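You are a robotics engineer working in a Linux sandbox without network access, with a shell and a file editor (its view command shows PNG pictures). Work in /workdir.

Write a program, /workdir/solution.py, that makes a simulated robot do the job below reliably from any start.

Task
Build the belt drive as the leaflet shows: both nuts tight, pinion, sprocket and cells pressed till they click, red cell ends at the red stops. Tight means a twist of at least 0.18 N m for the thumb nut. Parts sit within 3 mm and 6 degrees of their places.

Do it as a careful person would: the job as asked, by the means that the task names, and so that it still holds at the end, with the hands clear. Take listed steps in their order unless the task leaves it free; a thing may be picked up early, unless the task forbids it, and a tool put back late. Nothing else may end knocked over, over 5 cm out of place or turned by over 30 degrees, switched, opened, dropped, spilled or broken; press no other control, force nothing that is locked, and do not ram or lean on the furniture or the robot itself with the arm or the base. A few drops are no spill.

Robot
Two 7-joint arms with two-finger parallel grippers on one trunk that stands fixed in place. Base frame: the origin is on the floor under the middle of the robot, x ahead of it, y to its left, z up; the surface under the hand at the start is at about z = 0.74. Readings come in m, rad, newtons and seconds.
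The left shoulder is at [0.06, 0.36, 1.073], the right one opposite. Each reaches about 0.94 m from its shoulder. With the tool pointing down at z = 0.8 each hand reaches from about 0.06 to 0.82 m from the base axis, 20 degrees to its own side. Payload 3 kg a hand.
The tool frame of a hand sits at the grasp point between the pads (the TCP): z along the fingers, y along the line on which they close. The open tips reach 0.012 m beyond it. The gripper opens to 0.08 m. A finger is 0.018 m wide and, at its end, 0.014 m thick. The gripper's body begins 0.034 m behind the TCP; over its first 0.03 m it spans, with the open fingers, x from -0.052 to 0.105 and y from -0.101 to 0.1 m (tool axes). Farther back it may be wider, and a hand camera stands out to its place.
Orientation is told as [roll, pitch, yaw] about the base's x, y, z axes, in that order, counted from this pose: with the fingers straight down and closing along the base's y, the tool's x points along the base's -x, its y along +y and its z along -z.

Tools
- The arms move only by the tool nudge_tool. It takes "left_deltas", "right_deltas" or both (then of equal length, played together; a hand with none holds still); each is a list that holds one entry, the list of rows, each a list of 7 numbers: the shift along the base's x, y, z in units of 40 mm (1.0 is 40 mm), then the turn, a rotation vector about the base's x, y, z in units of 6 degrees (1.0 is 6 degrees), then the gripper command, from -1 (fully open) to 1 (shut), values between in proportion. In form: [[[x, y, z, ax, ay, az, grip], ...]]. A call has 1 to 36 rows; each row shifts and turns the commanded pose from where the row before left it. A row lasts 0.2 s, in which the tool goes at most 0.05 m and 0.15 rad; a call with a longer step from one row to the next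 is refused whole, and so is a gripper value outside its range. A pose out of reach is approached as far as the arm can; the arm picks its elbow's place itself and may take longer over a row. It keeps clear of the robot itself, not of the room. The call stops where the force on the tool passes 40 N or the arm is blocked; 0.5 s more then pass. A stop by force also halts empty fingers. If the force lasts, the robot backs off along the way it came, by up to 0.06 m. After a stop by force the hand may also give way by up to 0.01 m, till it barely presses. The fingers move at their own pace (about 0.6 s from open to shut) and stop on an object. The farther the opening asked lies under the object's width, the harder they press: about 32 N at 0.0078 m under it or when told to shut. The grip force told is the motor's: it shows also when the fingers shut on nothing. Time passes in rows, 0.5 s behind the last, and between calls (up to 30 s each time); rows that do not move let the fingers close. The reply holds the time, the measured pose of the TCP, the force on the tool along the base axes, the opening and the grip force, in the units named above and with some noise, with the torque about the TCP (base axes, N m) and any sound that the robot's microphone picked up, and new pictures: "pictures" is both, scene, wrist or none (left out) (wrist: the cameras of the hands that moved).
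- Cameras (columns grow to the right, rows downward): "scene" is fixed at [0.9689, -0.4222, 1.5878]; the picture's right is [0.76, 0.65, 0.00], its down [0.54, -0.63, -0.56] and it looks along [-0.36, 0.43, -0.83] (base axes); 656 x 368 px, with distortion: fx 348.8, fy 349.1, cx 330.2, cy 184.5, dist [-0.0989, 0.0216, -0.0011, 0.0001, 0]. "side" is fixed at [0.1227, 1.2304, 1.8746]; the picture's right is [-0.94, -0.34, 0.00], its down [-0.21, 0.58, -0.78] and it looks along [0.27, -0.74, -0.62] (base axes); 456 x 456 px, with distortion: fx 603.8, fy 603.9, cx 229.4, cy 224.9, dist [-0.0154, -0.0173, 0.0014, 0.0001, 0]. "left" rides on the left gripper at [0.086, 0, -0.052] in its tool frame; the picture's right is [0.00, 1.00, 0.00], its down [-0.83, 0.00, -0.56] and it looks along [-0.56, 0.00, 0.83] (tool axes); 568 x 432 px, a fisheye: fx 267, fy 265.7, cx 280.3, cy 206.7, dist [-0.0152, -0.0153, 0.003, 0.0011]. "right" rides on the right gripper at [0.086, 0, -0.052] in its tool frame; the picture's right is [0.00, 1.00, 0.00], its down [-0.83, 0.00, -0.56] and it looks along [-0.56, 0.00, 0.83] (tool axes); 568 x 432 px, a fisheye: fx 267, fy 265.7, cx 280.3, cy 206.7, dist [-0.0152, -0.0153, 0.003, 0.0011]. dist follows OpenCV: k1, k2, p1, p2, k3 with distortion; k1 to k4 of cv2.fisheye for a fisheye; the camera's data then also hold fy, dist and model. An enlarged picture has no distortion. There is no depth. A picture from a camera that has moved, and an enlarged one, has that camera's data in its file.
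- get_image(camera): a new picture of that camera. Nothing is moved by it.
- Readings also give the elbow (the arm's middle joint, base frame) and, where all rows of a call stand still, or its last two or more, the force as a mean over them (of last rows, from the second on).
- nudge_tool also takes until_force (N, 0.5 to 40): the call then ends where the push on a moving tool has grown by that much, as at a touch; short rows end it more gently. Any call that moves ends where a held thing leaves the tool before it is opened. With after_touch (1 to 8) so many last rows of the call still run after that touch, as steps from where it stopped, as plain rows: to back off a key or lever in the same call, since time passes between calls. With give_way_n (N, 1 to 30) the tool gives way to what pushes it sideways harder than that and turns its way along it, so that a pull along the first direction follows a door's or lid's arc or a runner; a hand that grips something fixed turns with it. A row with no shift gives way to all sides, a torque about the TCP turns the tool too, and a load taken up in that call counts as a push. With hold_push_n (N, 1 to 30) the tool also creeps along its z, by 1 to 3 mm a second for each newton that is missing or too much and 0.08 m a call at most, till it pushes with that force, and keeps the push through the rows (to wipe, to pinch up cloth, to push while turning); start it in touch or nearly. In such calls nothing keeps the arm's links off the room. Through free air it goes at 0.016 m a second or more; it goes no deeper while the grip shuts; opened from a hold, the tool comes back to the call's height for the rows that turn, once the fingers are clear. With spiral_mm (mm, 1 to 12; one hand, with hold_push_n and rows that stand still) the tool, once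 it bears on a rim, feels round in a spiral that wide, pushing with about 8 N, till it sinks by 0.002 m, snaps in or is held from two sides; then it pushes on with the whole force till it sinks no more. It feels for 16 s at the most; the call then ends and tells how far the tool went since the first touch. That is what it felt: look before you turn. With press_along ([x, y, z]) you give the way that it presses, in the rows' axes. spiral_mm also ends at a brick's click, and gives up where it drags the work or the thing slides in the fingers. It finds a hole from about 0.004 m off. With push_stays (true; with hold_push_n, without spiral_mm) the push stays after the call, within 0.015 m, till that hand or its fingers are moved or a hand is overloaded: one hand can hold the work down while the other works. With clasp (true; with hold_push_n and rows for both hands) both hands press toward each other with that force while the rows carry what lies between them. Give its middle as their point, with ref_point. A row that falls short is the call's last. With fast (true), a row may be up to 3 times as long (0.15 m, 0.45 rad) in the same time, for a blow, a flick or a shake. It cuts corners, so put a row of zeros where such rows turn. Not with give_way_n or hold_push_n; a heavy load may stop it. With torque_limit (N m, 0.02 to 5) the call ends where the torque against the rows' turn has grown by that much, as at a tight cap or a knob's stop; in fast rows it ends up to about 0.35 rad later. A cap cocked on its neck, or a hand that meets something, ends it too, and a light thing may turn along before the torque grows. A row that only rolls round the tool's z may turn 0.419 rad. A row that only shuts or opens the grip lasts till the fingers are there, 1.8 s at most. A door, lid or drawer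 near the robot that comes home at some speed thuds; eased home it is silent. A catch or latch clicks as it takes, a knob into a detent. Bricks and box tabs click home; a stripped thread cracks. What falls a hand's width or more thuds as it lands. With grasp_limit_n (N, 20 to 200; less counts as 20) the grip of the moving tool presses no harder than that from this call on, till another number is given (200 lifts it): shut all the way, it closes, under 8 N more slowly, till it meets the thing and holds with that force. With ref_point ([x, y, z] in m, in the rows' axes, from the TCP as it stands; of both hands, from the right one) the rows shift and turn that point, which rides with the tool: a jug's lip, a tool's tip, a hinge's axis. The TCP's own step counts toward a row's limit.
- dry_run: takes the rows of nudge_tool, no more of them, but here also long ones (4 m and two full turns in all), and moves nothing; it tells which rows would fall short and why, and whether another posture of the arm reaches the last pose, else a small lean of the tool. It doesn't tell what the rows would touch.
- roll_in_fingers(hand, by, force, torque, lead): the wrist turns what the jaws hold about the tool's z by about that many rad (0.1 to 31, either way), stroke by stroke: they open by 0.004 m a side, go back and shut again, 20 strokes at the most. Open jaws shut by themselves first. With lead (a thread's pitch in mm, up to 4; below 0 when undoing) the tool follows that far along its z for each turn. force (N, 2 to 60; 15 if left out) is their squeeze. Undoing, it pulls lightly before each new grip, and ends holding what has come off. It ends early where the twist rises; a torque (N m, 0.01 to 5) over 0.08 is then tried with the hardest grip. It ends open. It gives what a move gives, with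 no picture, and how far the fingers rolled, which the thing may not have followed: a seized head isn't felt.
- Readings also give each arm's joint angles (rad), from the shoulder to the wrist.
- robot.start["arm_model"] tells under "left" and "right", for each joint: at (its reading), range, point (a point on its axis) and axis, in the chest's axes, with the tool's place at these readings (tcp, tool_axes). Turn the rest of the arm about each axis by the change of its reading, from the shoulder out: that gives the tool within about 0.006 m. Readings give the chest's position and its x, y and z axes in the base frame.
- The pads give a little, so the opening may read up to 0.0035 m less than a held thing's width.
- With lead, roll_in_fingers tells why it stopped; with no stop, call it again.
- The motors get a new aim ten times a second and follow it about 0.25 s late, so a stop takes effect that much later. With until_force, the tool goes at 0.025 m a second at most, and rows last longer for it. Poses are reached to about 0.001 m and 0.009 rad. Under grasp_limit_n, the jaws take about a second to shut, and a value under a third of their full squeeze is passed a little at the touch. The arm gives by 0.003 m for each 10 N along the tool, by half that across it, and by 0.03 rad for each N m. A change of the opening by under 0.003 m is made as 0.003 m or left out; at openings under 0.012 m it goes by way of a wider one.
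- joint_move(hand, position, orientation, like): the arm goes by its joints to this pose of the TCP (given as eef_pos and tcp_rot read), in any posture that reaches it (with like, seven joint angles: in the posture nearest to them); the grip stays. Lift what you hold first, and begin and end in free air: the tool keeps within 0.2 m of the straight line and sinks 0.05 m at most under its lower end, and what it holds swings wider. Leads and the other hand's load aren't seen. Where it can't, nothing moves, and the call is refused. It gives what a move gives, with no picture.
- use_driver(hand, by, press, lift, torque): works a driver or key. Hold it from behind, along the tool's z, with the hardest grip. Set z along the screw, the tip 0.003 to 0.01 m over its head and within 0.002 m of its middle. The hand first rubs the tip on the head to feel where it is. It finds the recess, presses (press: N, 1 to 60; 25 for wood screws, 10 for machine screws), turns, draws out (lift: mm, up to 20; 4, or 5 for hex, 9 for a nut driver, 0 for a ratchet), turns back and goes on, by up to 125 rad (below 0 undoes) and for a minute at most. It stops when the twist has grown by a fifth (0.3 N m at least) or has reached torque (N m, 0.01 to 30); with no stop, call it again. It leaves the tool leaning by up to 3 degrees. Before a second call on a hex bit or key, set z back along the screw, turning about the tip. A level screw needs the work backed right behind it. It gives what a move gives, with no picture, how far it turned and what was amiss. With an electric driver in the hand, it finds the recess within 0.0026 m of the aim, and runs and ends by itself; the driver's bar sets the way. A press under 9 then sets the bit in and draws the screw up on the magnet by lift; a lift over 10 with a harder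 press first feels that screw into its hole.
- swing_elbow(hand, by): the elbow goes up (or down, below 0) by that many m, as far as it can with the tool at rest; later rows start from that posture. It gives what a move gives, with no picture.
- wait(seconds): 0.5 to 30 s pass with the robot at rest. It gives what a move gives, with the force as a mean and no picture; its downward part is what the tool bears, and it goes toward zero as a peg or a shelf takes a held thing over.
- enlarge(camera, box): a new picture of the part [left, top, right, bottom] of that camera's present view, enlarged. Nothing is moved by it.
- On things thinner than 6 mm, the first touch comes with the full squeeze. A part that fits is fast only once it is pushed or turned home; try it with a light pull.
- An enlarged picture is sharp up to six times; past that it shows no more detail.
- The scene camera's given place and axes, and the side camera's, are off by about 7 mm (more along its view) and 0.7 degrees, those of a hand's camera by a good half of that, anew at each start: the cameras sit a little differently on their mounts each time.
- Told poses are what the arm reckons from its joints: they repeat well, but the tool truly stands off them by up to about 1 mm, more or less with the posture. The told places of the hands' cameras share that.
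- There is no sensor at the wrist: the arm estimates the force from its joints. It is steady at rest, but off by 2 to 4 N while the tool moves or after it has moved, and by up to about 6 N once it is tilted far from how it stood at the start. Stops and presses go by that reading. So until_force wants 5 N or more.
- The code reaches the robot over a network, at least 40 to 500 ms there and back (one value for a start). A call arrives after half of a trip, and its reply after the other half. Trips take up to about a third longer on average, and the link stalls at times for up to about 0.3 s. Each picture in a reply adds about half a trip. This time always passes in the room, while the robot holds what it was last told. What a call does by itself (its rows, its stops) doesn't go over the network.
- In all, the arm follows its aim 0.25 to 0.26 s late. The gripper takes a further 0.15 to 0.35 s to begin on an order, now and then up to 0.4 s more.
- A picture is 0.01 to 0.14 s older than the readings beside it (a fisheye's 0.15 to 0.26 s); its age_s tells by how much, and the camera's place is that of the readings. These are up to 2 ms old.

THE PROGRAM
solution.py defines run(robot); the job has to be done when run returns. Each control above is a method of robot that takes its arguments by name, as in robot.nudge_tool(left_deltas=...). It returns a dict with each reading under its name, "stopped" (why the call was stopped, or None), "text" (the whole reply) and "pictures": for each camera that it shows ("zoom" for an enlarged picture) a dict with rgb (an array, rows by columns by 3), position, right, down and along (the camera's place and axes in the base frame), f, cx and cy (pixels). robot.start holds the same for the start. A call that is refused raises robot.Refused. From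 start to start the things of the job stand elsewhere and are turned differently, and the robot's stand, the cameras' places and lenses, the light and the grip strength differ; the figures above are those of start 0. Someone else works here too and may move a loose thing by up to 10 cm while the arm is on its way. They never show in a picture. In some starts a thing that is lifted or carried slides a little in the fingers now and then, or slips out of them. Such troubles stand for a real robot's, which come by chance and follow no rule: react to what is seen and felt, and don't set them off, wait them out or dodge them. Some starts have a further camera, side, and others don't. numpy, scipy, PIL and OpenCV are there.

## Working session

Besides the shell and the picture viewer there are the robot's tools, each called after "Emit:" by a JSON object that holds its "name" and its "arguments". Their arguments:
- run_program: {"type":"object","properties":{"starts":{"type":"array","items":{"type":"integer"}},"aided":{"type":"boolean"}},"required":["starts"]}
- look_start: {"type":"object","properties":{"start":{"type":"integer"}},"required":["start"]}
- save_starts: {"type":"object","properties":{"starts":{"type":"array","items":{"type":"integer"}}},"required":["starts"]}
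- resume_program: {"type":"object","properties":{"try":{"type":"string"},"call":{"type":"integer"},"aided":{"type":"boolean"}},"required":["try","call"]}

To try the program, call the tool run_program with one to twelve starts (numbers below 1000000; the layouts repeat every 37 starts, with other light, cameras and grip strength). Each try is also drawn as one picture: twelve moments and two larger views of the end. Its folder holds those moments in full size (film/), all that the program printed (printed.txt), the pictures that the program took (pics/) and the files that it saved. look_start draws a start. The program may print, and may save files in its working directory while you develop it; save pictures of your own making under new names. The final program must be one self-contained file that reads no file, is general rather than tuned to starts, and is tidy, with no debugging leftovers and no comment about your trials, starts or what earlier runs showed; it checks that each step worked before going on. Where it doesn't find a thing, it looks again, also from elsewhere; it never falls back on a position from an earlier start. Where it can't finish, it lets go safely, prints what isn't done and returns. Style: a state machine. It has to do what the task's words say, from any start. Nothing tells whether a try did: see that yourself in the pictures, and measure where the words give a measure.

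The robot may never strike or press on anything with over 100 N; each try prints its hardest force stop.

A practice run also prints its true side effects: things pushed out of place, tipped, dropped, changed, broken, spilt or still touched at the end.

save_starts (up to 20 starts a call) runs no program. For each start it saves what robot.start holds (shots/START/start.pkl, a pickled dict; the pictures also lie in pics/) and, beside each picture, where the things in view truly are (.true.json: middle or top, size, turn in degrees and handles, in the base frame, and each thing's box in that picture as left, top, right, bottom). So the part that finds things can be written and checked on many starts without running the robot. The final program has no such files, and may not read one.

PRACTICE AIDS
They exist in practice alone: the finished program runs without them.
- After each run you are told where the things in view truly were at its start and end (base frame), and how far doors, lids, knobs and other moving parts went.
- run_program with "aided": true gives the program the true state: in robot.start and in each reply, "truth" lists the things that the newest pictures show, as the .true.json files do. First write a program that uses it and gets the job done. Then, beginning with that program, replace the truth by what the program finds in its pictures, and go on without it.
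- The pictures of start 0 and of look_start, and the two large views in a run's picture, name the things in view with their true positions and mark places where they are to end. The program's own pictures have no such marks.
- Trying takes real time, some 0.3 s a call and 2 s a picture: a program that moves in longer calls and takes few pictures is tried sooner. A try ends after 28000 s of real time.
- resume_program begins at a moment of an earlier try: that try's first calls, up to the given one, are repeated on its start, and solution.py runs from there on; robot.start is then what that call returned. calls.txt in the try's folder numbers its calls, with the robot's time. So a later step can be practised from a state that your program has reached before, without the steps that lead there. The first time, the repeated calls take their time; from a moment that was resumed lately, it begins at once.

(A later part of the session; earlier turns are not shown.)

```bash
cd /workdir && cat src/45_search.py src/50_arm.py
```

```text
# ------------------------------------------------------------------ searching by looks

def grid(xs, ys, zs):
    return np.stack(np.meshgrid(xs, ys, zs, indexing="ij"), -1).astype(float)


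def sunflower(count):
    """Points spread evenly over the unit disc."""
    radii, angles = np.sqrt((np.arange(count) + 0.5) / count), 2.39996 * np.arange(count)
    return np.c_[radii * np.cos(angles), radii * np.sin(angles)]


def template(shape, place, view, others):
    """What a shape at this place should show: channels, pixels, and weights that sum up its looks.

    Its colours count for it inside its outline and against it just outside, and its edges
    count for it.  The last result is the share of the shape that is in sight.
    """
    eye, rim = apply(inverse(place), view.eye), max(4.0, 0.06 * shape.reach)
    facing = swing(Z, unit(shape.middle - eye))[:, :2].T
    probes = shape.middle + (shape.reach + rim) * sunflower(350 if shape.reach < 60 else 1500) @ facing
    core, body, halo = (shape.entries(eye, probes, slack) for slack in (0.5, -0.3 * rim, -rim))
    inside = np.isfinite(core.min(0))
    outside = np.isfinite(halo.min(0)) & ~np.isfinite(body.min(0))
    colours = np.array([CHANNELS[solid.colour] for solid in shape.solids])
    edge, tangents, _ = shape.outline(eye, min(0.2 * shape.reach, 12))
    points = apply(place, np.vstack([eye + (probes - eye)[inside] * core.min(0)[inside, None], probes[outside], edge]))
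    pixels, seen = view.project(points), view.sees(points, others)
    dx, dy = (view.project(apply(place, edge + 0.1 * tangents)) - pixels[len(pixels) - len(edge):]).T
    directions = np.rint(np.arctan2(dx, -dy) / math.pi * EDGE_DIRECTIONS).astype(int) % EDGE_DIRECTIONS
    channels = np.concatenate([colours[core.argmin(0)[inside]], colours[halo.argmin(0)[outside]],
                               len(COLOURS) + directions])
    group = np.repeat([0, 1, 2], [inside.sum(), outside.sum(), len(edge)])[seen]
    weights = (np.array([0.6, -0.6, 0.4]) / np.maximum(np.bincount(group, minlength=3), 5))[group]
    return channels[seen], pixels[seen], weights / 255, np.mean(seen)


def looks(shape, place, shifts, views, others):
    """How much the pictures look like the shape, from 0 to 1, at each of some small shifts of its place."""
    total, sight = np.zeros(len(shifts)), 0.0
    middle = apply(place, shape.middle)
    for view in views:
        channels, pixels, weights, share = template(shape, place, view, others)
        if share > 0.2:
            moves = view.feature_index(view.project(middle + shifts) - view.project(middle))
            index = channels * view.features[0].size + view.feature_index(pixels)
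            total += share * (view.features.take(index + moves[:, None], mode="clip") @ weights)
            sight += share
    return total / max(sight, 0.6)


def best_places(shape, places, shifts, views, others, penalty=lambda place: 0):
    """Some rough places, each at its best shift, the best first."""
    scores = np.array([looks(shape, place, shifts, views, others) - penalty(place) for place in places])
    return [shifted(places[index], shifts[scores[index].argmax()]) for index in np.argsort(-scores.max(1))]


def attitudes(kind):
    """The ways in which a part may stand, lean or lie."""
    if kind is BRIDGE:
        return [turn(Z * bearing) for bearing in np.arange(0, math.tau, 4 * DEG)]
    tilts = [tilt * DEG for tilt in (0, 15, 30, 55, 75, 90, 105, 125, 155, 180) if tilt <= 90 or not kind.reversible]
    return [turn(Z * bearing) @ turn(Y * tilt) for tilt in tilts for bearing in np.linspace(
        0, math.tau, max(1, round(math.tau * math.sin(tilt) * kind.shape.reach / 8)), endpoint=False)]


def resting(kind, attitude, spot):
    """The place of a part with its coloured portion over the spot and its lowest point level with it."""
    offsets = (kind.shape.points - kind.badge.middle) @ attitude.T
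    return pose(spot - offsets[:, 2].min() * Z - attitude @ kind.badge.middle, attitude)


@dataclass
class Sighting:
    pose: np.ndarray
    score: float


def judge(kind, fit, views, others):
    """How well a fitted part agrees with the pictures, from 0 to 1."""
    return Sighting(fit.pose, 0.6 * looks(kind.shape, fit.pose, np.zeros((1, 3)), views, others)[0] + 0.4 * fit.support)


def settle(kind, start, views, others, doubt=4.0, may_lean=True):
    """Fits a part from a rough place."""
    lean = min(0.3, 1.5 * doubt / kind.shape.reach) * may_lean
    spread = (doubt, doubt, doubt, lean, lean, 0.1 if kind is BRIDGE else 0)
    windows = [doubt * share for share in (1, 0.7, 0.5) if doubt * share > 1] + [1, 0.6, 0.6]
    return judge(kind, fit_edges(kind.shape, start, views, spread, windows, others, start[:3, :3]), views, others)


class Overview:
    """The colours that several pictures agree on, at some heights over a grid of floor points.

    A picture counts only where it shows no known thing, down to the lowest of the heights.
    """
    SPACING = 4

    def __init__(self, views, floor, heights=(0,), known=()):
        self.floor, flat = floor[:, :, 0], floor.reshape(-1, 3)
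        self.agreed = np.zeros((len(COLOURS), *self.floor.shape[:2]))
        for height in heights:
            total, count = np.zeros((len(COLOURS), len(flat)), np.float32), np.zeros(len(flat))
            for view in views:
                rays = flat + height * Z - view.eye
                beyond = view.eye + rays * (1 - (height - heights[0]) / rays[:, 2:])
                seen = view.sees(beyond, known)
                colours = view.features[:len(COLOURS)].reshape(len(COLOURS), -1)
                total[:, seen] += np.log(colours[:, view.feature_index(view.project(beyond[seen]))] / 255 + 0.1)
                count += seen
            agreed = (np.exp(total / np.maximum(count, 1)) - 0.1) * (count >= (2 if height else 1))
            self.agreed = np.maximum(self.agreed, agreed.reshape(self.agreed.shape))

    def patches(self, colour, free=True):
        """The points of each patch of a colour where the ground is free, the largest first."""
        labels, count = ndimage.label(ndimage.gaussian_filter(self.agreed[CHANNELS[colour]] * free, 0.8) > 0.3)
        return sorted((self.floor[labels == label] for label in range(1, count + 1)), key=len, reverse=True)


# ---------------------------------------------------------------------------- the robot

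POINTING_DOWN = np.diag([-1.0, 1.0, -1.0])
FULL_OPENING = 80


class Trouble(Exception):
    """Something did not go as planned."""


def attitude_of(tilt, yaw):
    """The tool's rotation when it is yawed about the vertical and then tilted."""
    return turn(tilt) @ turn(Z * yaw) @ POINTING_DOWN


def wrapped(angle):
    return (angle + math.pi) % math.tau - math.pi


class Link:
    """The line to the robot; it keeps the latest readings and counts the clicks that are heard."""

    def __init__(self, robot):
        self.robot, self.readings, self.clicks = robot, dict(robot.start), 0

    def call(self, control, **arguments):
        try:
            reply = getattr(self.robot, control)(**arguments)
        except self.robot.Refused as refusal:
            raise Trouble(f"{control} was refused: {refusal}") from refusal
        self.readings.update(reply)
        self.clicks += any(line.startswith("heard:") and "snap" in line for line in reply["text"].splitlines())
        return reply


class Arm:
    """One arm with its gripper and hand camera."""
    UPPER_ARM, FOREARM, WRIST_OFFSET, WRIST_HEIGHT = 326.6, 392.8, 88, 207
    LONGEST_STRETCH = 708

    def __init__(self, link, name):
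        self.link, self.name, self.side = link, name, 1 if name == "left" else -1
        model = link.readings["arm_model"][name]
        self.shoulder = 1000 * np.add(link.readings["chest position"], model["point"][1])
        self.roll_middle, self.roll_reach = np.mean(model["range"][6]), np.ptp(model["range"][6]) / 2
        self.asked_opening = FULL_OPENING
        self.picture = link.call("get_image", camera=name)["pictures"][name]
        axes = np.transpose([self.picture[axis] for axis in ("right", "down", "along")])
        told = pose(1000 * np.asarray(self.picture["position"]), Rotation.from_matrix(axes).as_matrix())
        self.camera = Camera(inverse(self.pose) @ told)

    def reading(self, what):
        return np.asarray(self.link.readings[f"{self.name}_{what}"], float)

    @property
    def pose(self):
        rotation = Rotation.from_euler("xyz", self.reading("tcp_rot")).as_matrix() @ POINTING_DOWN
        return pose(1000 * self.reading("eef_pos"), rotation)

    @property
    def opening(self):
        return 1000 * float(self.reading("width"))

    def view(self, picture=None):
        return View(picture or self.picture, self.camera, self.pose, self.opening)

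    def look(self):
        return self.view(self.link.call("get_image", camera=self.name)["pictures"][self.name])

    def look_closely(self, points, border=10):
        """An enlarged picture of some points and a border round them."""
        wide = self.view()
        pixels, border = wide.project(points), border * wide.pixels_per_mm(np.mean(points, axis=0))
        half = min(max(np.ptp(pixels, axis=0).max() / 2 + border, 48), 200)
        middle = np.clip((pixels.min(0) + pixels.max(0)) / 2, half, wide.size - half)
        box = [*(middle - half), *(middle + half)]
        return self.view(self.link.call("enlarge", camera=self.name, box=[float(x) for x in box])["pictures"]["zoom"])

    def posture(self, tools):
        """For tool poses, with the elbow up: the arm's stretch, the wrist's bend and its roll from mid-range."""
        x, y, z = (tools[..., :3, axis] for axis in range(3))
        top = tools[..., :3, 3] - self.WRIST_HEIGHT * z - self.shoulder
        outward = unit(top * (1, 1, 0))
        for _ in range(3):
            wrist = top - self.WRIST_OFFSET * outward
            stretch, line = np.linalg.norm(wrist, axis=-1, keepdims=True), unit(wrist)
            cosine = (self.FOREARM ** 2 + stretch ** 2 - self.UPPER_ARM ** 2) / (2 * self.FOREARM * stretch)
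            droop = np.arccos(np.clip(cosine, -1, 1)) + 12 * DEG
            forearm = line * np.cos(droop) + unit(line * line[..., 2:] - Z) * np.sin(droop)
            along = (forearm * z).sum(-1, keepdims=True)
            outward = unit(forearm - along * z)
        roll = self.side * np.arctan2(-(outward * y).sum(-1), -(outward * x).sum(-1))
        return stretch[..., 0], np.arccos(along[..., 0]), wrapped(roll - self.roll_middle)

    def strain(self, tools):
        """How awkward tool poses are for the arm; infinite where it cannot take them."""
        stretch, bend, roll = self.posture(tools)
        tilt = np.arccos(np.clip(-tools[..., 2, 2], -1, 1))
        excesses = ((stretch - 670) / 40, (abs(roll) - 90 * DEG) / (70 * DEG), (25 * DEG - bend) / (15 * DEG))
        possible = (stretch < self.LONGEST_STRETCH) & (abs(roll) < self.roll_reach - 10 * DEG) & (tilt < 63 * DEG)
        return np.where(possible, (tilt / (30 * DEG)) ** 2 + sum(np.maximum(e, 0) ** 2 for e in excesses), np.inf)

    def within_reach(self, tool):
        """The pose, drawn toward the shoulder as far as need be."""
        while self.posture(tool)[0] > self.LONGEST_STRETCH:
            tool = shifted(tool, 5 * unit((self.shoulder - tool[:3, 3]) * (1, 1, 0)))
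        return tool

    def tilt_and_yaw(self, tool, roll):
        """A pose's tilt, and its yaw counted on in the way that the wrist's roll allows."""
        tilt = swing(-Z, tool[:3, 2])
        level = tilt.T @ tool[:3, :3] @ POINTING_DOWN
        dx, dy, _ = tool[:3, 3] - self.shoulder
        guess = math.atan2(dy, dx) + self.side * roll
        return rotation_vector(tilt), guess + wrapped(math.atan2(level[1, 0], level[0, 0]) - guess)

    def route(self, goals, pace=40.0):
        """Poses, one for each row, along straight lines through the goals, easing off at each."""
        poses = [self.pose]
        tilt, yaw = self.tilt_and_yaw(poses[0], self.reading("joint angles")[6])
        for goal in goals:
            start = poses[-1]
            new_tilt, new_yaw = self.tilt_and_yaw(goal, self.roll_middle + self.posture(goal)[2])
            if abs(wrapped(new_yaw - yaw)) < 0.2:
                new_yaw = yaw + wrapped(new_yaw - yaw)
            shift = goal[:3, 3] - start[:3, 3]
            size = max(np.linalg.norm(shift) / pace, (np.linalg.norm(new_tilt - tilt) + abs(new_yaw - yaw)) / 0.14)
            count = math.ceil(size + min(2.0, 6 * size) + 1e-6)
            speeds = np.minimum(np.minimum(np.arange(count) + 1, count - np.arange(count)), 3)
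            for share in np.cumsum(speeds) / speeds.sum():
                attitude = attitude_of(tilt + share * (new_tilt - tilt), yaw + share * (new_yaw - yaw))
                poses.append(pose(start[:3, 3] + share * shift, attitude))
            tilt, yaw = new_tilt, new_yaw
        return poses

    def rows(self, poses):
        grip = 1 - 2 * self.asked_opening / FULL_OPENING
        return [[*map(float, (b[:3, 3] - a[:3, 3]) / 40), *map(float, rotation_vector(b[:3, :3] @ a[:3, :3].T) / (6 * DEG)),
                 float(grip)] for a, b in itertools.pairwise(poses)]

    def nudge(self, poses, **options):
        """Moves the tool along the poses; gives the last reply."""
        rows = self.rows(poses)
        for first in range(0, len(rows), 36):
            reply = self.link.call("nudge_tool", **{f"{self.name}_deltas": [rows[first:first + 36]]}, **options)
            if reply["stopped"]:
                break
        return reply

    def miss(self, goal):
        """How far the tool is off a pose, a turn counting by what it does 60 mm away."""
        error = inverse(goal) @ self.pose
        return np.linalg.norm(error[:3, 3]) + 60 * np.linalg.norm(rotation_vector(error[:3, :3]))

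    def move(self, *goals, tolerance=2.0, pace=40.0):
        """Moves through free air, and corrects the last pose till it is met."""
        for _ in range(4):
            reply = self.nudge(self.route(goals, pace))
            if reply["stopped"]:
                raise Trouble(f"the {self.name} arm was stopped: {reply['stopped']}")
            if self.miss(goals[-1]) < tolerance:
                return
            goals = goals[-1:]
        if self.miss(goals[-1]) > 3 * tolerance + 2:
            raise Trouble(f"the {self.name} arm did not reach its goal")

    def feel_towards(self, goal, force=6):
        """Moves slowly; tells whether something was touched on the way."""
        return bool(self.nudge(self.route([goal], 5.0), until_force=force)["stopped"])

    def push_down(self, force, **options):
        return self.nudge([self.pose] * 6, hold_push_n=force, press_along=[0, 0, -1], **options)

    def set_fingers(self, opening):
        self.asked_opening = min(opening, FULL_OPENING)
        self.nudge([self.pose] * 2)
```

```bash
cd /workdir && cat src/55_bench.py src/60_plan.py
```

```text
# ---------------------------------------------------------------------------- the bench

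KIT = [BRIDGE, *GEARS.values(), SPROCKET, MOTOR, CELL, CELL, NUT, NUT, *BUSHES.values(), PINION]
PLATE_HEIGHT = 761


def convincing(kind, sighting):
    """Steel mirrors what is round it, so less is asked of the motor's looks."""
    return sighting.score > (0.42 if kind is MOTOR else 0.5)


def nearest_views(views, point, others, count=3):
    """The pictures that show a point and its surroundings best."""
    around = point + 15 * np.array([Z, Z + X, Z - X, Z + Y, Z - Y])
    return sorted(views, key=lambda view: -view.sees(around, others).mean() ** 2 * view.pixels_per_mm(point))[:count]


def rough_plate(views):
    """Where the plate stands, judged by the work board under it."""
    steps = np.arange(-650, 650, Overview.SPACING)
    patches = Overview(views, grid(steps + 700, steps, [PLATE_HEIGHT + BOARD_Z])).patches("board")
    for patch in patches[:1]:
        middle, sides, angle = cv2.minAreaRect(patch[:, :2].astype(np.float32))
        yaw = wrapped(2 * (angle + 90 * (sides[0] > sides[1])) * DEG) / 2
        if np.allclose(sorted(sides), (np.ptp(BOARD_X), np.ptp(BOARD_Y)), atol=45):
            return pose((*middle, PLATE_HEIGHT), turn(Z * yaw)) @ pose((-np.mean(BOARD_X), 0, 0))
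    return None


def calibrate(camera, plate, views):
    """Learns from close pictures of the plate how a camera really sits; gives the plate's fit."""
    fit = fit_edges(PLATE, plate, views, (10, 10, 10, 0, 0, 0.05), (8, 8, 6, 4, 3, 2, 1, 0.7, 0.7),
                    mount_doubt=(4, 4, 4, 0.01, 0.01, 0.01), spacing=3)
    camera.mount = camera.mount @ fit.correction
    return fit


class Bench:
    """What is known of the work place."""

    def __init__(self, plate):
        self.plate, self.furniture, self.parts = plate, [], []

    @property
    def table(self):
        return self.plate[2, 3] + TABLE_Z

    def screens(self, but=None):
        """The things that may hide a part."""
        return [Thing(PLATE, self.plate), Thing(BOARD, self.plate)] + [part for part in self.parts if part is not but]

    def obstacles(self, but=None):
        return self.screens(but) + [Thing(shape, self.plate) for shape in FITTINGS] + self.furniture

    def floor(self, points):
        """The height of the table, the board or the plate under some points."""
        local = apply(inverse(self.plate), points)[..., :2]
        level = np.full(local.shape[:-1], float(TABLE_Z))
        for slab in (BOARD.solids[0], PLATE.solids[0]):
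            low, high = slab.bounds
            level[((local > low[:2] + 1) & (local < high[:2] - 1)).all(-1)] = high[2]
        return level + self.plate[2, 3]

    def learn_colour(self, camera, views):
        points = apply(self.plate, grid(ticks(*BOARD_X, 15), ticks(*BOARD_Y, 15), [BOARD_Z]).reshape(-1, 3))
        colours = [sample(view.rgb, view.project(points)[None])[0][view.sees(points, self.screens())] for view in views]
        camera.board_colour = np.median(np.vstack(colours), axis=0)

    def find_furniture(self, views):
        """Finds the leaflet behind the board and the basket beside it, if they are there."""
        shifts = grid(ticks(-20, 20, 5), ticks(-30, 30, 6), [0]).reshape(-1, 3)
        leaning = [turn(Z * yaw * DEG) @ turn(Y * LEAFLET_LEAN) for yaw in range(-15, 16, 6)]
        leaflets = [pose((x, y, TABLE_Z + 4), lean) for x in (190, 230, 270) for y in range(-300, 301, 60)
                    for lean in leaning]
        baskets = [pose((x, side * y, TABLE_Z)) for x in range(-120, 201, 40) for y in (490, 550) for side in (-1, 1)]
        for shape, places in ((LEAFLET, leaflets), (BASKET_RIM, baskets)):
            start = best_places(shape, [self.plate @ place for place in places], shifts, views, ())[0]
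            fit = fit_edges(shape, start, views, (8, 8, 0, 0, 0, 0.08), (10, 8, 5, 3, 2), spacing=6)
            self.score = looks(shape, fit.pose, np.zeros((1, 3)), views, ())[0]
            if self.score > 0.2:
                self.furniture.append(Thing(shape, fit.pose))
                self.furniture[-1].score = self.score

    def implausibility(self, kind, place, shifts=np.zeros((1, 3))):
        """What speaks against a place: that the part sinks into the floor, or stands on its head."""
        points = apply(place, kind.shape.points)
        lowest = points[np.argsort(points[:, 2])[::len(points) // 24][:8]] + shifts[:, None]
        sunk = (self.floor(lowest) - lowest[..., 2]).max(1)
        on_its_head = place[2, 2] < -0.6 and kind is not CELL and not kind.reversible
        return 0.03 * np.maximum(sunk - 2.5, 0) + 0.08 * on_its_head

    def search(self, kind, spot, views, but=None, radius=9):
        """Looks for a part that rests, in any attitude, round a spot."""
        others, steps = self.screens(but), ticks(-radius, radius, 3)
        shifts = grid(steps, steps, (-9, -4.5, 0, 8)).reshape(-1, 3)
        places = [resting(kind, attitude, np.array([*spot[:2], self.floor(spot)])) for attitude in attitudes(kind)]
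        starts = best_places(kind.shape, places, shifts, views, others, lambda p: self.implausibility(kind, p, shifts))
        sightings = [settle(kind, start, views, others) for start in starts[:3]]
        for sighting in sightings:
            sighting.score -= self.implausibility(kind, sighting.pose)[0]
        return max(sightings, key=lambda sighting: sighting.score)

    def free_floor(self, points):
        """Which points of the floor lie neither under the furniture nor at a known part."""
        free = np.ones(points.shape[:-1], bool)
        for thing in self.furniture + self.parts:
            hull = cv2.convexHull(apply(thing.pose, thing.shape.points)[:, :2].astype(np.float32))[:, 0]
            normals = unit(np.roll(hull, -1, 0) - hull)[:, ::-1] * (1, -1)
            free &= (points[..., :2] @ normals.T - (hull * normals).sum(1)).max(-1) > (0 if thing in self.furniture else 4)
        return free

    def missing(self):
        kinds = list(KIT)
        for part in self.parts:
            kinds.remove(part.kind)
        return kinds

    def find_parts(self, views, on_plate=False):
        """Looks in the pictures for all parts whose place is not known, the large and plain ones first."""
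        steps = np.arange(-480, 480, Overview.SPACING)
        floor = apply(self.plate, grid(steps[abs(steps) < 340], steps, [0]))
        floor[..., 2] = self.floor(floor)
        overview = Overview(views, floor, (5, 13, 24, 31), self.screens() + self.furniture)
        allowed = on_plate | (overview.floor[..., 2] < self.plate[2, 3] - 1)
        for kind in self.missing():
            best = Sighting(None, 0.0)
            for patch in overview.patches(kind.colour, allowed & self.free_floor(overview.floor))[:12]:
                if best.score < 0.78 and kind.may_cover(len(patch) * Overview.SPACING ** 2):
                    spot = patch.mean(0)
                    sighting = self.search(kind, spot, nearest_views(views, spot, self.screens()))
                    self.log.append((kind.name, len(patch), spot, sighting))
                    best = max(best, sighting, key=lambda found: found.score)
            if convincing(kind, best):
                self.parts.append(Part(kind.shape, best.pose, kind))


# ------------------------------------------------------------------------------ planning

MARGINS = (1, 4, 12)
SPARE_OPENING, PAD_CENTRE, BACK_OFF = 8, 7, 20
BODY_POINTS = np.vstack([solid.surface(6) for solid in HAND_BODY])


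def finger_points(opening):
    points = np.vstack([solid.surface(2.5) for solid in fingers(opening)])
    return points[(points[:, 2] > -9) | (abs(points[:, 1]) > opening / 2 + 13)]


@functools.lru_cache(maxsize=48)
def stamp(shape, place):
    """The corner of a thing's footprint and its heights there, widened by each of the margins."""
    place = np.frombuffer(place).reshape(4, 4)
    points, teeth = apply(place, shape.points), max(solid.teeth for solid in shape.solids)
    low, high = points.min(0).astype(int) - MARGINS[-1] - 3, points.max(0).astype(int) + MARGINS[-1] + 3
    cells, sky = grid(np.arange(low[0], high[0]), np.arange(low[1], high[1]), [low[2]]), 1e5
    eye = (low + high) / 2 * (1, 1, 0) + (sky + low[2]) * Z
    shares = shape.entries(apply(inverse(place), eye), apply(inverse(place), cells.reshape(-1, 3)), -0.3 - teeth).min(0)
    heights = (low[2] + sky * (1 - np.minimum(shares, 1.005)) - 0.3 - teeth).reshape(cells.shape[:2]).astype(np.float32)
    return low[:2], np.array([cv2.dilate(heights, cv2.getStructuringElement(cv2.MORPH_ELLIPSE, (2 * margin + 1,) * 2))
                              for margin in MARGINS])


class Relief:
    """The height of everything on the table, for keeping the hand clear of it."""
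    CORNER, SIZE = np.array([150, -750]), np.array([1000, 1500])

    def __init__(self, things, table):
        self.heights = np.full((len(MARGINS), *self.SIZE), table, np.float32)
        for thing in things:
            corner, heights = stamp(thing.shape, thing.pose.tobytes())
            (i, j), (a, b) = np.maximum(corner - self.CORNER, 0), np.maximum(self.CORNER - corner, 0)
            area = self.heights[:, i:i + heights.shape[1] - a, j:j + heights.shape[2] - b]
            np.maximum(area, heights[:, a:a + area.shape[1], b:b + area.shape[2]], out=area)

    def gaps(self, frames, points, margin):
        """For each frame, how far points that are fixed in it could sink before they touch something."""
        placed = frames[:, :3, :3].astype(np.float32) @ points.T.astype(np.float32) + frames[:, :3, 3:].astype(np.float32)
        i, j = (np.clip(placed[:, k] - self.CORNER[k] + 0.5, 0, self.SIZE[k] - 1).astype(np.int32) for k in (0, 1))
        return (placed[:, 2] - self.heights[margin][i, j]).min(1)

    def clearance(self, tools, opening, roomy=False):
        """How far the hand could sink from each pose, with a small or a wide margin to the sides."""
        return np.minimum(self.gaps(tools, finger_points(round(opening)), int(roomy)) - 0.6,
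                          self.gaps(tools, BODY_POINTS, 1 + roomy) - 3 - 3 * roomy)


@dataclass(frozen=True, eq=False)
class Grasp:
    """The tool's pose in the part's frame, the width between the pads, and the lean in degrees."""
    tool: np.ndarray
    width: float
    lean: float
    cost: float


def grasps(kind, place):
    """The ways to take a part.  Leaning fingers are drawn back so that their corners clear what lies under them."""
    def tool(contact, attitude):
        return pose(contact, attitude @ POINTING_DOWN) @ pose(-PAD_CENTRE * Z)

    def dip(lean, room):
        return max(0.0, (12 - PAD_CENTRE) * abs(math.cos(lean * DEG)) + 9 * abs(math.sin(lean * DEG)) - room + 1.5)

    if kind is BRIDGE:
        for y, yaw, lean in itertools.product((0, 25, -25, 45, -45, 65), (90, -90), range(-30, 31, 10)):
            attitude = turn(Z * yaw * DEG) @ turn(Y * lean * DEG)
            yield Grasp(tool((0, y, kind.heights[0] + dip(lean, 7)), attitude), kind.width, lean, (y / 70) ** 2)
        return
    upright, most = place[2, 2], 30 if kind.disc else 170
    for (rank, height), lean in itertools.product(enumerate(kind.heights), range(-most, most + 1, 10)):
        if abs(upright) > 0.75:
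            room = height - kind.disc if upright > 0 or kind.reversible else kind.length - height
            contact = (height + dip(lean, room) * (1 if kind.reversible else np.sign(upright))) * Z
        else:
            contact = height * Z + np.sign(lean) * dip(lean - 90, kind.width / 2) * X
        yield Grasp(tool(contact, turn(Y * lean * DEG)), kind.width, lean, 0.5 * rank)
    if abs(upright) < 0.5 and not kind.disc and kind is not MOTOR:
        contact = kind.length / 2 * Z + dip(30, kind.width / 2) * X
        for lean in (90, -90):
            yield Grasp(tool(contact, turn(Y * 90 * DEG) @ turn(Z * lean * DEG)), kind.length, math.inf, 3.0)


SPINS = np.array([pose(rotation=turn(Z * angle * DEG)) for angle in np.arange(0, 360, 7.5)])


def same_places(kind, place, flips=False):
    """All frames in which a part looks as it does at this place, the first with its y level."""
    if kind is BRIDGE:
        return place[None]
    up = place[2, :3]
    frames = place @ pose(rotation=turn(Z * math.atan2(up[1], up[0]) * (abs(up[2]) < 0.9999))) @ SPINS
    if flips and kind.reversible:
        return np.concatenate([frames, frames @ pose(kind.length * Z, turn(X * math.pi))])
    return frames


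def backed_off(tools, distance=BACK_OFF):
    return tools @ pose(-distance * Z)


@dataclass
class Choice:
    """A pose of the tool, how far above it the hand has to stop, and what it costs."""
    tool: np.ndarray = None
    lift: float = 0.0
    cost: float = math.inf


def choose(arm, relief, tools, width, costs=0.0, drop=0.0):
    """The best of some tool poses at which the fingers can close or open on a part, and back off."""
    costs = costs + arm.strain(tools)
    order = [index for index in np.argsort(costs) if np.isfinite(costs[index])]
    best = Choice()
    for batch in itertools.batched(order, 12):
        some, cost, opening = tools[list(batch)], costs[list(batch)], width + SPARE_OPENING
        if cost[0] >= best.cost:
            break
        lift = np.maximum(-relief.clearance(some, opening), 0)
        if (lift > drop).all():
            continue
        lift = np.max([lift, -relief.clearance(some, width), -relief.clearance(backed_off(some), opening)], axis=0)
        cramped = np.maximum(-relief.clearance(some, opening, roomy=True) - 1, lift)
        cost = np.where(lift > drop, np.inf, cost + 1.5 * (cramped > drop) + cramped.clip(0, drop) / 30)
        index = cost.argmin()
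        if cost[index] < best.cost:
            best = Choice(some[index], float(min(cramped[index], drop)), float(cost[index]))
    return best


def choose_seat(arm, relief, step, plate, grasp):
    """How the hand can bring a part that it holds like this to its seat."""
    if abs(grasp.lean) > step.lean + 2:
        return Choice()
    seats = same_places(step.kind, shifted(plate @ step.seat, step.rest * Z))
    return choose(arm, relief, seats @ grasp.tool, grasp.width, drop=step.drop)


def free_spots(arm, bench, relief):
    """A few clear, flat spots near the arm for setting a part down."""
    spots = apply(bench.plate, grid(np.arange(-240, 80, 20), arm.side * np.arange(0, 330, 20), [0]).reshape(-1, 3))
    spots[:, 2] = bench.floor(spots)
    spots = spots[np.argsort(np.linalg.norm(spots - apply(bench.plate, (-110, 170 * arm.side, 0)), axis=1))]
    disc, chosen = np.c_[28 * sunflower(60), np.zeros(60)], []
    for spot in spots:
        clear = relief.gaps(pose(spot)[None], disc, 2)[0] > -1 and np.ptp(bench.floor(spot + 1.4 * disc)) < 1
        if clear and all(np.linalg.norm(spot - other) > 70 for other in chosen):
            chosen.append(spot)
    return chosen[:3]


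def choose_stage(arm, relief, kind, spots, grasp):
    """How the hand can set a part down to take it anew: upright if it will right itself, else lying."""
    tipping = math.atan2(kind.shape.solids[0].radius, kind.length / 2) if kind is not BRIDGE else 0
    tilts = [(share * tipping, 4 * abs(share)) for share in (0, 0.3, -0.3, 0.55, -0.55)]
    if kind is CELL or abs(grasp.lean) > 100:
        tilts = [(90 * DEG, 3), (-90 * DEG, 3)]
    places, costs = [], []
    for spot, (tilt, cost) in itertools.product(spots, tilts):
        offsets = (kind.shape.points - kind.shape.middle) @ turn(Y * tilt).T
        place = pose(-offsets[:, 2].min() * Z, turn(Y * tilt)) @ pose(-kind.shape.middle)
        places.append(pose(spot) @ SPINS[::3] @ place)
        costs += [cost] * len(SPINS[::3])
    if not places:
        return Choice()
    return choose(arm, relief, np.concatenate(places) @ grasp.tool, grasp.width, np.array(costs), drop=1.0)


@dataclass
class Plan:
    arm: Arm = None
    grasp: Grasp = None
    pick: np.ndarray = None
    cost: float = math.inf


def plan_pick(arms, bench, step, part, spoiled=()):
    """The best way to pick a part up: for its seat if that can be done, else for setting it down anew.

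    A hand that is already near a pose gets that one for choice; spoiled poses are left out.
    """
    relief, best = Relief(bench.obstacles(but=part), bench.table), Plan()
    frames = same_places(part.kind, part.pose, flips=True)
    for arm in arms:
        spots, here = free_spots(arm, bench, relief), arm.pose
        far_side = 1.5 * (arm.side * apply(inverse(bench.plate), part.middle)[1] < -20)
        for grasp in sorted(grasps(part.kind, part.pose), key=lambda grasp: grasp.cost + abs(grasp.lean) / 100):
            tools = frames @ grasp.tool
            costs = grasp.cost + far_side + 1.0 * ~near(tools, here, 90, 10 * DEG)
            for tool in spoiled:
                costs = costs + 8.0 * near(tools, tool, 8, 20 * DEG)
            if (costs + arm.strain(tools)).min() >= best.cost:
                continue
            pick = choose(arm, relief, tools, grasp.width, costs)
            if pick.cost >= best.cost:
                continue
            cost = pick.cost + choose_seat(arm, relief, step, bench.plate, grasp).cost
            if pick.cost + STAGING_COST < min(cost, best.cost):
                cost = min(cost, pick.cost + STAGING_COST + choose_stage(arm, relief, part.kind, spots, grasp).cost)
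            if cost < best.cost:
                best = Plan(arm, grasp, pick.tool, cost)
    return best


STAGING_COST = 12


def near(tools, tool, distance, angle):
    return ((np.linalg.norm(tools[..., :3, 3] - tool[:3, 3], axis=-1) < distance)
            & ((tools[..., :3, :3] * tool[:3, :3]).sum((-1, -2)) > 1 + 2 * math.cos(angle)))
```

```bash
cd /workdir && cat dev/surv.py dev/t_plan.py dev/rec.py dev/logs.py dev/truth.py; cat /tmp/collect.py; ls runs; ls /tmp/*.pkl
```

```text
from logs import *
from core import *
from truth import truth
from data import KINDS,draw
from mont import mont
import time,sys
class Fake:
    Refused=Exception
    def __init__(s,L): s.start=decoded(L[0][2]); s.L=L
    def get_image(s,camera): return decoded(next(r for n,k,r,*_ in s.L if n=='get_image' and k['camera']==camera))
def views(run):
    L=read(run); link=Link(Fake(L)); A={n:Arm(link,n) for n in('left','right')}; V=[]
    for i,(n,k,r,*_) in enumerate(L[1:],1):
        link.readings.update(r)
        if n in('get_image','enlarge') and i>2:
            a=A[k['camera']]; v=a.view(decoded(r)['pictures'][a.name if n=='get_image' else 'zoom']); v.side=a.name; v.n=i; V.append(v)
    return A,V
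def survey(run,parts=True):
    A,V=views(run); t=time.time(); b=Bench(rough_plate(V[:2])); b.log=[]; p0=b.plate; fits=[]
    for h,a in A.items():
        f=calibrate(a.camera,p0,[v for v in V if v.side==h and v.fisheye is None][:5]); fits.append(f); b.plate=f.pose
        b.learn_colour(a.camera,[v for v in V[2:] if v.side==h and v.fisheye is not None][:5])
    N=[v for v in V[2:] if v.fisheye is not None][:10]; t1=time.time()
    b.find_furniture([N[i] for i in(1,2,6,7)]); t2=time.time()
    if parts: b.find_parts(N)
    b.times=np.array([t1-t,t2-t1,time.time()-t2]); b.fits=fits
    return b,A,V,N
if __name__=='__main__':
  for s in map(int,sys.argv[1:]):
    b,A,V,N=survey(s); T=truth(s)
    print(s,b.times,end="")
    out=[]
    for t in T:
        if t['name'] in KINDS:
            k=KINDS[t['name']]; c=np.array(t['centre'])*1e3; d=[(np.linalg.norm(p.middle-c),angle_between(p.pose[:3,2],Z)/DEG) for p in b.parts if p.kind is k]
            d=min(d) if d else (999,0)
            if d[0]>3.5 or (k is not CELL and abs(d[1]-t['tilt'])>8): out.append(f"{k.name} d{d[0]:.1f} tilt {d[1]:.0f}/{t['tilt']}")
    print('   ',out)
    pickle.dump((b.plate,[(f.shape is LEAFLET,f.pose) for f in b.furniture],[(p.kind.name,p.pose) for p in b.parts],[(n,l,sp,x.pose,x.score) for n,l,sp,x in b.log]),open(f'/tmp/surv{s}.pkl','wb'))
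    mont([draw(v,[(t.shape,t.pose) for t in b.furniture+b.parts],sp=4) for v in(N[2],N[7])],2,568,f'/tmp/surv{s}.png')
from surv import *
def bench_of(s):
    P,F,parts,log=pickle.load(open(f'/tmp/surv{s}.pkl','rb')); b=Bench(P); K={k.name:k for k in KIT}
    b.furniture=[Thing(LEAFLET if l else BASKET_RIM,p) for l,p in F]; b.parts=[Part(K[n].shape,p,K[n]) for n,p in parts]
    T=truth(s)
    for p in b.parts:
        t=min((t for t in T if KINDS.get(t['name']) is p.kind),key=lambda t:np.linalg.norm(np.array(t['centre'])*1e3-p.middle)); R=p.pose[:3,:3]; ax=R[:,2]
        if t['tilt']<2 and p.kind is not CELL: R=swing(ax,Z)@R
        elif abs(ax[2])<.15 and t['tilt']!=78: R=swing(ax,unit(ax*(1,1,0)))@R
        p.pose=pose(np.array(t['centre'])*1e3+(0,0,P[2,3]-761)-R@p.shape.middle,R)
    return b
def desc(a,T): 
    st,be,ro=a.posture(T); z=T[:3,2]; return 'tilt %2.0f st %3.0f ro %4.0f'%(math.degrees(math.acos(min(1,-z[2]))),st,ro/DEG)
if __name__=='__main__':
  for s in map(int,sys.argv[1:]):
    b=bench_of(s); L=read(s); link=Link(Fake(L)); arms=[Arm(link,n) for n in('left','right')]; t0=time.time()
    for step in STEPS:
        ps=[p for p in b.parts if p.kind is step.kind and not p.fitted]
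        if not ps: print(s,step.title,'MISSING'); continue
        p=ps[0]
        for it in range(3):
            pl=plan_pick(arms,b,step,p)
            if pl.arm is None: print(s,step.title,'NO PLAN',apply(inverse(b.plate),p.middle),p.pose[:3,2]); break
            rel=Relief(b.obstacles(p),b.table); c=choose_seat(pl.arm,rel,step,b.plate,pl.grasp); direct=c.tool is not None
            if not direct: c=choose_stage(pl.arm,rel,p.kind,free_spots(pl.arm,b,rel),pl.grasp)
            if pl.cost>4 or len(sys.argv)==2: print(s,p.kind.name.ljust(12),pl.arm.name[0],'cost %4.1f lean %4.0f'%(pl.cost,pl.grasp.lean),'| pick',desc(pl.arm,pl.pick),'|','seat ' if direct else 'STAGE',desc(pl.arm,c.tool),'lift %.0f'%c.lift)
            if direct: break
            q=c.tool@inverse(pl.grasp.tool); ax=q[:3,2]; R=swing(ax,Z)@q[:3,:3] if ax[2]>.5 else q[:3,:3]; m=apply(q,p.shape.middle); p.pose=pose(m-R@p.shape.middle,R); p.pose[2,3]+=b.floor(m)-apply(p.pose,p.shape.points)[:,2].min()
        p.pose=b.plate@step.seat; p.fitted=True
    print(s,'time %.0f'%(time.time()-t0))


# ---- development only: record everything
import pickle, time
class Recorder:
    def __init__(s, robot):
        s.robot, s.start, s.Refused, s.n, s.t0 = robot, robot.start, robot.Refused, 0, time.time()
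        s.f = open('log.pkl', 'wb'); s.put('start', {}, robot.start)
    def put(s, name, k, r):
        r = dict(r)
        if r.get('pictures'): r['pictures'] = {c: {**p, 'rgb': cv2.imencode('.png', np.asarray(p['rgb']))[1]} for c, p in r['pictures'].items()}
        pickle.dump((name, k, r, time.time() - s.t0, time.process_time()), s.f); s.f.flush()
    def __getattr__(s, name):
        def call(**k):
            r = getattr(s.robot, name)(**k); s.n += 1; s.put(name, k, r); return r
        return call
import pickle,glob,numpy as np,cv2
np.set_printoptions(precision=2,suppress=True,linewidth=200)
def folder(run):
    if isinstance(run,int): return sorted(glob.glob(f'/workdir/runs/*_start{run}/log.pkl'))[-1][:-8]
    return glob.glob(f'/workdir/runs/{run}*')[0]
def read(run):
    f=open(folder(run)+'/log.pkl','rb'); out=[]
    while True:
        try: out.append(pickle.load(f))
        except Exception: return out
def decoded(r):
    r=dict(r)
    if r.get('pictures'): r['pictures']={c:{**p,'rgb':cv2.imdecode(p['rgb'],1)} for c,p in r['pictures'].items()}
    return r
import json,glob,numpy as np
def truth(s):
    out=[]
    for f in sorted(glob.glob(f'/workdir/shots/{s%37}/pics/*.true.json')):
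        d=json.load(open(f))
        for t in d['things']:
            if not any(u['name']==t['name'] and np.linalg.norm(np.subtract(u['centre'],t['centre']))<.01 for u in out): out.append(t)
    return out
def plate(T):
    for t in T:
        if t['name']=='drive plate': return t['centre']
    for t in T:
        if t['name']=='gear bridge': return [t['centre'][0]-.122,t['centre'][1],.792]
    for t in T:
        if 'work board' in t['name']: return [t['centre'][0]-.022,t['centre'][1],.792]
if __name__=='__main__':
    from collections import defaultdict
    A=defaultdict(list)
    for s in range(37):
        T=truth(s); c=plate(T)
        for t in T: A[t['name']].append([s,(t['centre'][0]-c[0])*1e3,(t['centre'][1]-c[1])*1e3,t['centre'][2]*1e3,t.get('tilt',0),t['centre'][0]*1e3,t['centre'][1]*1e3])
    for n,a in A.items():
        a=np.array(a); print(f'{n:22s}',len(a),'X',a[:,1].min().round(),a[:,1].max().round(),'Y',a[:,2].min().round(),a[:,2].max().round(),'z',a[:,3].min().round(),a[:,3].max().round(),'x',a[:,5].min(),a[:,5].max(),'y',a[:,6].min(),a[:,6].max(),'tilts',[(int(s),int(t)) for s,t in a[:,[0,4]] if t>2])
def run(robot):
    robot=Recorder(robot); link=Link(robot); arms=[Arm(link,n) for n in('left','right')]
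    tool=lambda p,pitch=0,yaw=0: pose(p,attitude_of(Y*pitch*DEG,yaw*DEG))
    for a in arms: a.move(tool((560,170*a.side,1020)))
    views=[a.look() for a in arms]
    board=Overview(views,grid(np.arange(350,1000,4),np.arange(-600,600,4),[749])).patches('board')[0]
    (x,y),size,ang=cv2.minAreaRect(board[:,:2].astype(np.float32)); c=np.array([x-22,y,0])
    P=pose(c+Z*761)
    arms[1].move(tool((400,-400,1020)))
    for a in arms:
        s=a.side
        for dx,dy,z,pi,yaw,zoom in [(-200,200,960,0,0,0),(-80,340,960,0,0,0),(60,320,950,12,0,0),(70,150,950,12,0,0),(-90,100,970,0,0,1),(20,60,900,0,-75,1),(-10,0,880,-20,0,1),(20,0,920,22,0,1),(20,-60,900,0,75,1)]:
            T=tool(c+(dx,dy*s,z),pi,yaw*s)
            try: a.move(T)
            except Trouble as e: print(e,dx,dy)
            if z>930: a.look()
            if zoom: a.look_closely(apply(P,PLATE.points))
        a.move(tool(c+(-150,200*s,1000)),tool((400,400*s,1020)))
003_start1
004_start0
005_start0
006_start0
007_start0
008_start0
009_start0
010_start0
010_start35
011_start0
012_start0
013_start35
014_start35
015_start37
015_start42
015_start46
015_start49
015_start52
015_start53
015_start54
015_start60
015_start65
015_start66
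015_start67
015_start73
016_start0
017_start15
017_start17
017_start23
017_start24
017_start28
017_start29
017_start30
017_start35
017_start5
017_start9
/tmp/P.pkl
/tmp/S.pkl
/tmp/surv0.pkl
/tmp/surv15.pkl
/tmp/surv17.pkl
/tmp/surv23.pkl
/tmp/surv24.pkl
/tmp/surv28.pkl
/tmp/surv29.pkl
/tmp/surv30.pkl
/tmp/surv35.pkl
/tmp/surv5.pkl
/tmp/surv9.pkl
```

View /workdir/start0/pics/000_scene.png

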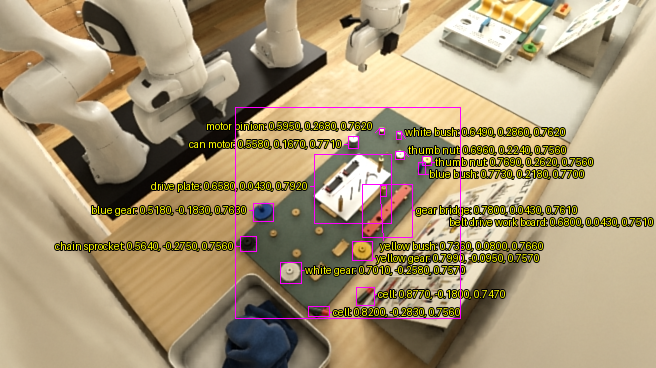

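```bash
cd /workdir && cat dev/data.py dev/mont.py; ls pics shots/0 shots/0/pics; cat shots/0/pics/000_scene.true.json | head -c 3000
```

```text
import pickle,glob,numpy as np,cv2,time
from core import *
from mont import mont
a=math.atan2(.5625,.8268); MOUNT=pose([86,0,-52],np.array([[0,1,0],[-np.cos(a),0,-np.sin(a)],[-np.sin(a),0,np.cos(a)]]).T)
np.set_printoptions(precision=2,suppress=True,linewidth=200)
def load(s):
    D=pickle.load(open(sorted(glob.glob(f'/workdir/runs/*_start{s}/data.pkl'))[-1],'rb')); cams={h:Camera(MOUNT) for h in('left','right')}; V=[]
    for p in D['views']:
        v=View(p,cams[p['hand']],pose(p['tool'][0]*1e3,p['tool'][1]),p['width']*1e3); v.tag=p['tag']; v.side=p['hand']; v.truth=p['truth']; V.append(v)
    return D,cams,V
def alltruth(D):
    out=[]
    for v in [D['start']]+D['views']:
        for t in v['truth'] or []:
            if not any(u['name']==t['name'] and np.linalg.norm(np.subtract(u['centre'],t['centre']))<.01 for u in out): out.append(t)
    return out
def draw(v,things,k=1,box=None,col=(255,0,255),sp=1.5):
    im=cv2.resize(v.rgb[:,:,::-1],None,fx=k,fy=k,interpolation=cv2.INTER_CUBIC)
    for shape,T in things:
        P,_,_=shape.outline(apply(inverse(T),v.eye),sp); P=apply(T,P); P=P[v.sees(P)]
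        for a in v.project(P): cv2.circle(im,tuple(np.int32((a+.5)*k*16-8)),14,col,-1,cv2.LINE_AA,4)
    return im
def calibrated(s):
    D,cams,V=load(s); c=[t for t in alltruth(D) if t['name']=='drive plate'][0]['centre']; plates={}
    for h in cams:
        vs=[v for v in V if v.side==h and (v.tag[:-1]=='calz' or v.tag in('cal0','cal1','cal2','cal5'))]
        F=fit_edges(PLATE,pose([c[0]*1e3,c[1]*1e3,761]),vs,(10,10,10,0,0,.05),(8,8,6,4,3,2,1,.7),mount_doubt=(4,4,4,.01,.01,.01),spacing=3)
        cams[h].mount=MOUNT@F.correction; plates[h]=F.pose
    return D,cams,V,plates
def ortho(v,T,z,x0,x1,y0,y1,res,grid=20):
    xs=np.arange(x0,x1,res); ys=np.arange(y0,y1,res); G=np.stack(np.meshgrid(xs,ys,indexing='ij')+(np.full((len(xs),len(ys)),z*1.),),-1)
    im=sample(v.rgb,v.project(apply(T,G)))[:,:,::-1].copy()
    if grid:
        for x in range(int(np.ceil(x0/grid))*grid,int(x1),grid):
            cv2.putText(im,str(x),(0,int((x-x0)/res)+4),0,.35,(0,255,0),1)
            for y in range(int(np.ceil(y0/grid))*grid,int(y1),grid):
                cv2.circle(im,(int((y-y0)/res+.5),int((x-x0)/res+.5)),1,(255,0,255),-1); cv2.putText(im,str(y),(int((y-y0)/res)-10,10),0,.33,(0,255,0),1)
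    return im
KINDS={'can motor':MOTOR,'motor pinion':PINION,'cell':CELL,'gear bridge':BRIDGE,'thumb nut':NUT,'chain sprocket':SPROCKET,**{c+' bush':BUSHES[c] for c in BUSHES},**{c+' gear':GEARS[c] for c in GEARS}}
def fixtures(T): return [Thing(PLATE,T),Thing(BOARD,T)]+[Thing(s,T) for s in FITTINGS]
def closeups(D,V):
    """(kind, truth, views) for each part looked at"""
    C=[v for v in V if v.tag in KINDS]; out=[]
    for a,b in zip(C[::2],C[1::2]):
        ts=[t for t in (a.truth or [])+(b.truth or [])+alltruth(D) if t['name']==a.tag]
        t=min(ts,key=lambda t:np.linalg.norm(a.project(np.array(t['centre'])*1e3)-a.size/2)+np.linalg.norm(b.project(np.array(t['centre'])*1e3)-b.size/2)); out.append((KINDS[a.tag],t,[a,b]))
    return out
import sys,cv2,numpy as np
def mont(files,cols,size,out,flip=False,label=True):
    ims=[]
    for f in files:
        i=cv2.imread(f) if isinstance(f,str) else f
        if flip: i=i[::-1,::-1]
        s=size/max(i.shape[:2]); i=cv2.resize(i,None,fx=s,fy=s,interpolation=cv2.INTER_AREA if s<1 else cv2.INTER_CUBIC)
        if label and isinstance(f,str): cv2.putText(i,f.split('/')[-1][:-4],(3,14),0,0.5,(0,255,0),1)
        ims.append(i)
    H=max(i.shape[0] for i in ims); W=max(i.shape[1] for i in ims)
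    rows=-(-len(ims)//cols); M=np.zeros((rows*H,cols*W,3),np.uint8)
    for k,i in enumerate(ims): M[k//cols*H:k//cols*H+i.shape[0],k%cols*W:k%cols*W+i.shape[1]]=i
    cv2.imwrite(out,M)
if __name__=='__main__':
    mont(sys.argv[4:],int(sys.argv[2]),int(sys.argv[3]),sys.argv[1])
pics:

shots/0:
pics
start.pkl

shots/0/pics:
000_left.json
000_left.png
000_left.true.json
000_right.json
000_right.png
000_right.true.json
000_scene.json
000_scene.png
000_scene.true.json
000_side.json
000_side.png
000_side.true.json
{"time_s": 0.0, "things": [{"name": "can motor", "centre": [0.558, 0.167, 0.771], "size": [0.028, 0.028, 0.044], "yaw": 162.0, "tilt": 0, "foot_top_z": [0.749, 0.793], "box": [348, 136, 358, 148]}, {"name": "white bush", "centre": [0.649, 0.286, 0.762], "size": [0.012, 0.011, 0.026], "yaw": 85.0, "tilt": 0, "foot_top_z": [0.749, 0.775], "box": [396, 131, 401, 139]}, {"name": "white gear", "centre": [0.701, -0.258, 0.757], "size": [0.047, 0.047, 0.016], "yaw": -87.0, "tilt": 0, "foot_top_z": [0.749, 0.765], "box": [280, 262, 301, 283]}, {"name": "yellow bush", "centre": [0.736, 0.08, 0.766], "size": [0.012, 0.011, 0.034], "yaw": -179.0, "tilt": 0, "foot_top_z": [0.749, 0.783], "box": [380, 185, 386, 196]}, {"name": "yellow gear", "centre": [0.799, -0.095, 0.757], "size": [0.047, 0.047, 0.016], "yaw": -116.0, "tilt": 0, "foot_top_z": [0.749, 0.765], "box": [352, 241, 372, 260]}, {"name": "blue bush", "centre": [0.773, 0.218, 0.77], "size": [0.012, 0.011, 0.042], "yaw": -54.0, "tilt": 0, "foot_top_z": [0.749, 0.791], "box": [418, 162, 425, 174]}, {"name": "blue gear", "centre": [0.518, -0.183, 0.763], "size": [0.055, 0.055, 0.034], "yaw": -2.0, "tilt": 13, "foot_top_z": [0.74, 0.785], "box": [253, 203, 273, 221]}, {"name": "gear bridge", "centre": [0.78, 0.043, 0.761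], "size": [0.198, 0.026, 0.005], "yaw": -90.0, "tilt": 0, "foot_top_z": [0.759, 0.764], "box": [362, 184, 412, 237]}, {"name": "motor pinion", "centre": [0.595, 0.268, 0.762], "size": [0.015, 0.015, 0.01], "yaw": -90.0, "tilt": 0, "foot_top_z": [0.757, 0.767], "box": [379, 128, 384, 134]}, {"name": "thumb nut", "centre": [0.696, 0.224, 0.756], "size": [0.025, 0.025, 0.015], "yaw": -13.0, "tilt": 0, "foot_top_z": [0.749, 0.764], "box": [395, 151, 404, 159]}, {"name": "thumb nut", "centre": [0.769, 0.262, 0.756], "size": [0.025, 0.025, 0.015], "yaw": 117.0, "tilt": 0, "foot_top_z": [0.749, 0.764], "box": [422, 156, 431, 165]}, {"name": "chain sprocket", "centre": [0.564, -0.275, 0.756], "size": [0.036, 0.036, 0.015], "yaw": -89.0, "tilt": 0, "foot_top_z": [0.749, 0.764], "box": [240, 236, 256, 251]}, {"name": "cell", "centre": [0.877, -0.18, 0.747], "size": [0.05, 0.014, 0.014], "yaw": 83.0, "tilt": 45, "foot_top_z": [0.737, 0.757], "box": [356, 287, 374, 305]}, {"name": "cell", "centre": [0.82, -0.283, 0.756], "size": [0.05, 0.014, 0.014], "yaw": 29.0, "tilt": 0, "foot_top_z": [0.749, 0.763], "box": [308, 306, 329, 316]}, {"name": "drive plate", "centre": [0.658, 0.043, 0.792], "size": [0.204, 0.12, 0.086], "yaw": -90.0, "tilt": 0, "foot_top_z": [0.749, 0.835], "box": [314, 154, 391, 223]}, {"name": "belt drive work board", "centre": [0.68, 0.043, 0.751], "size": [0.68, 0.29, 0.022], "yaw": -90.0, "tilt": 0, "foot_top_z": [0.74, 0.762], "box": [235, 107, 460, 318]}]}
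```

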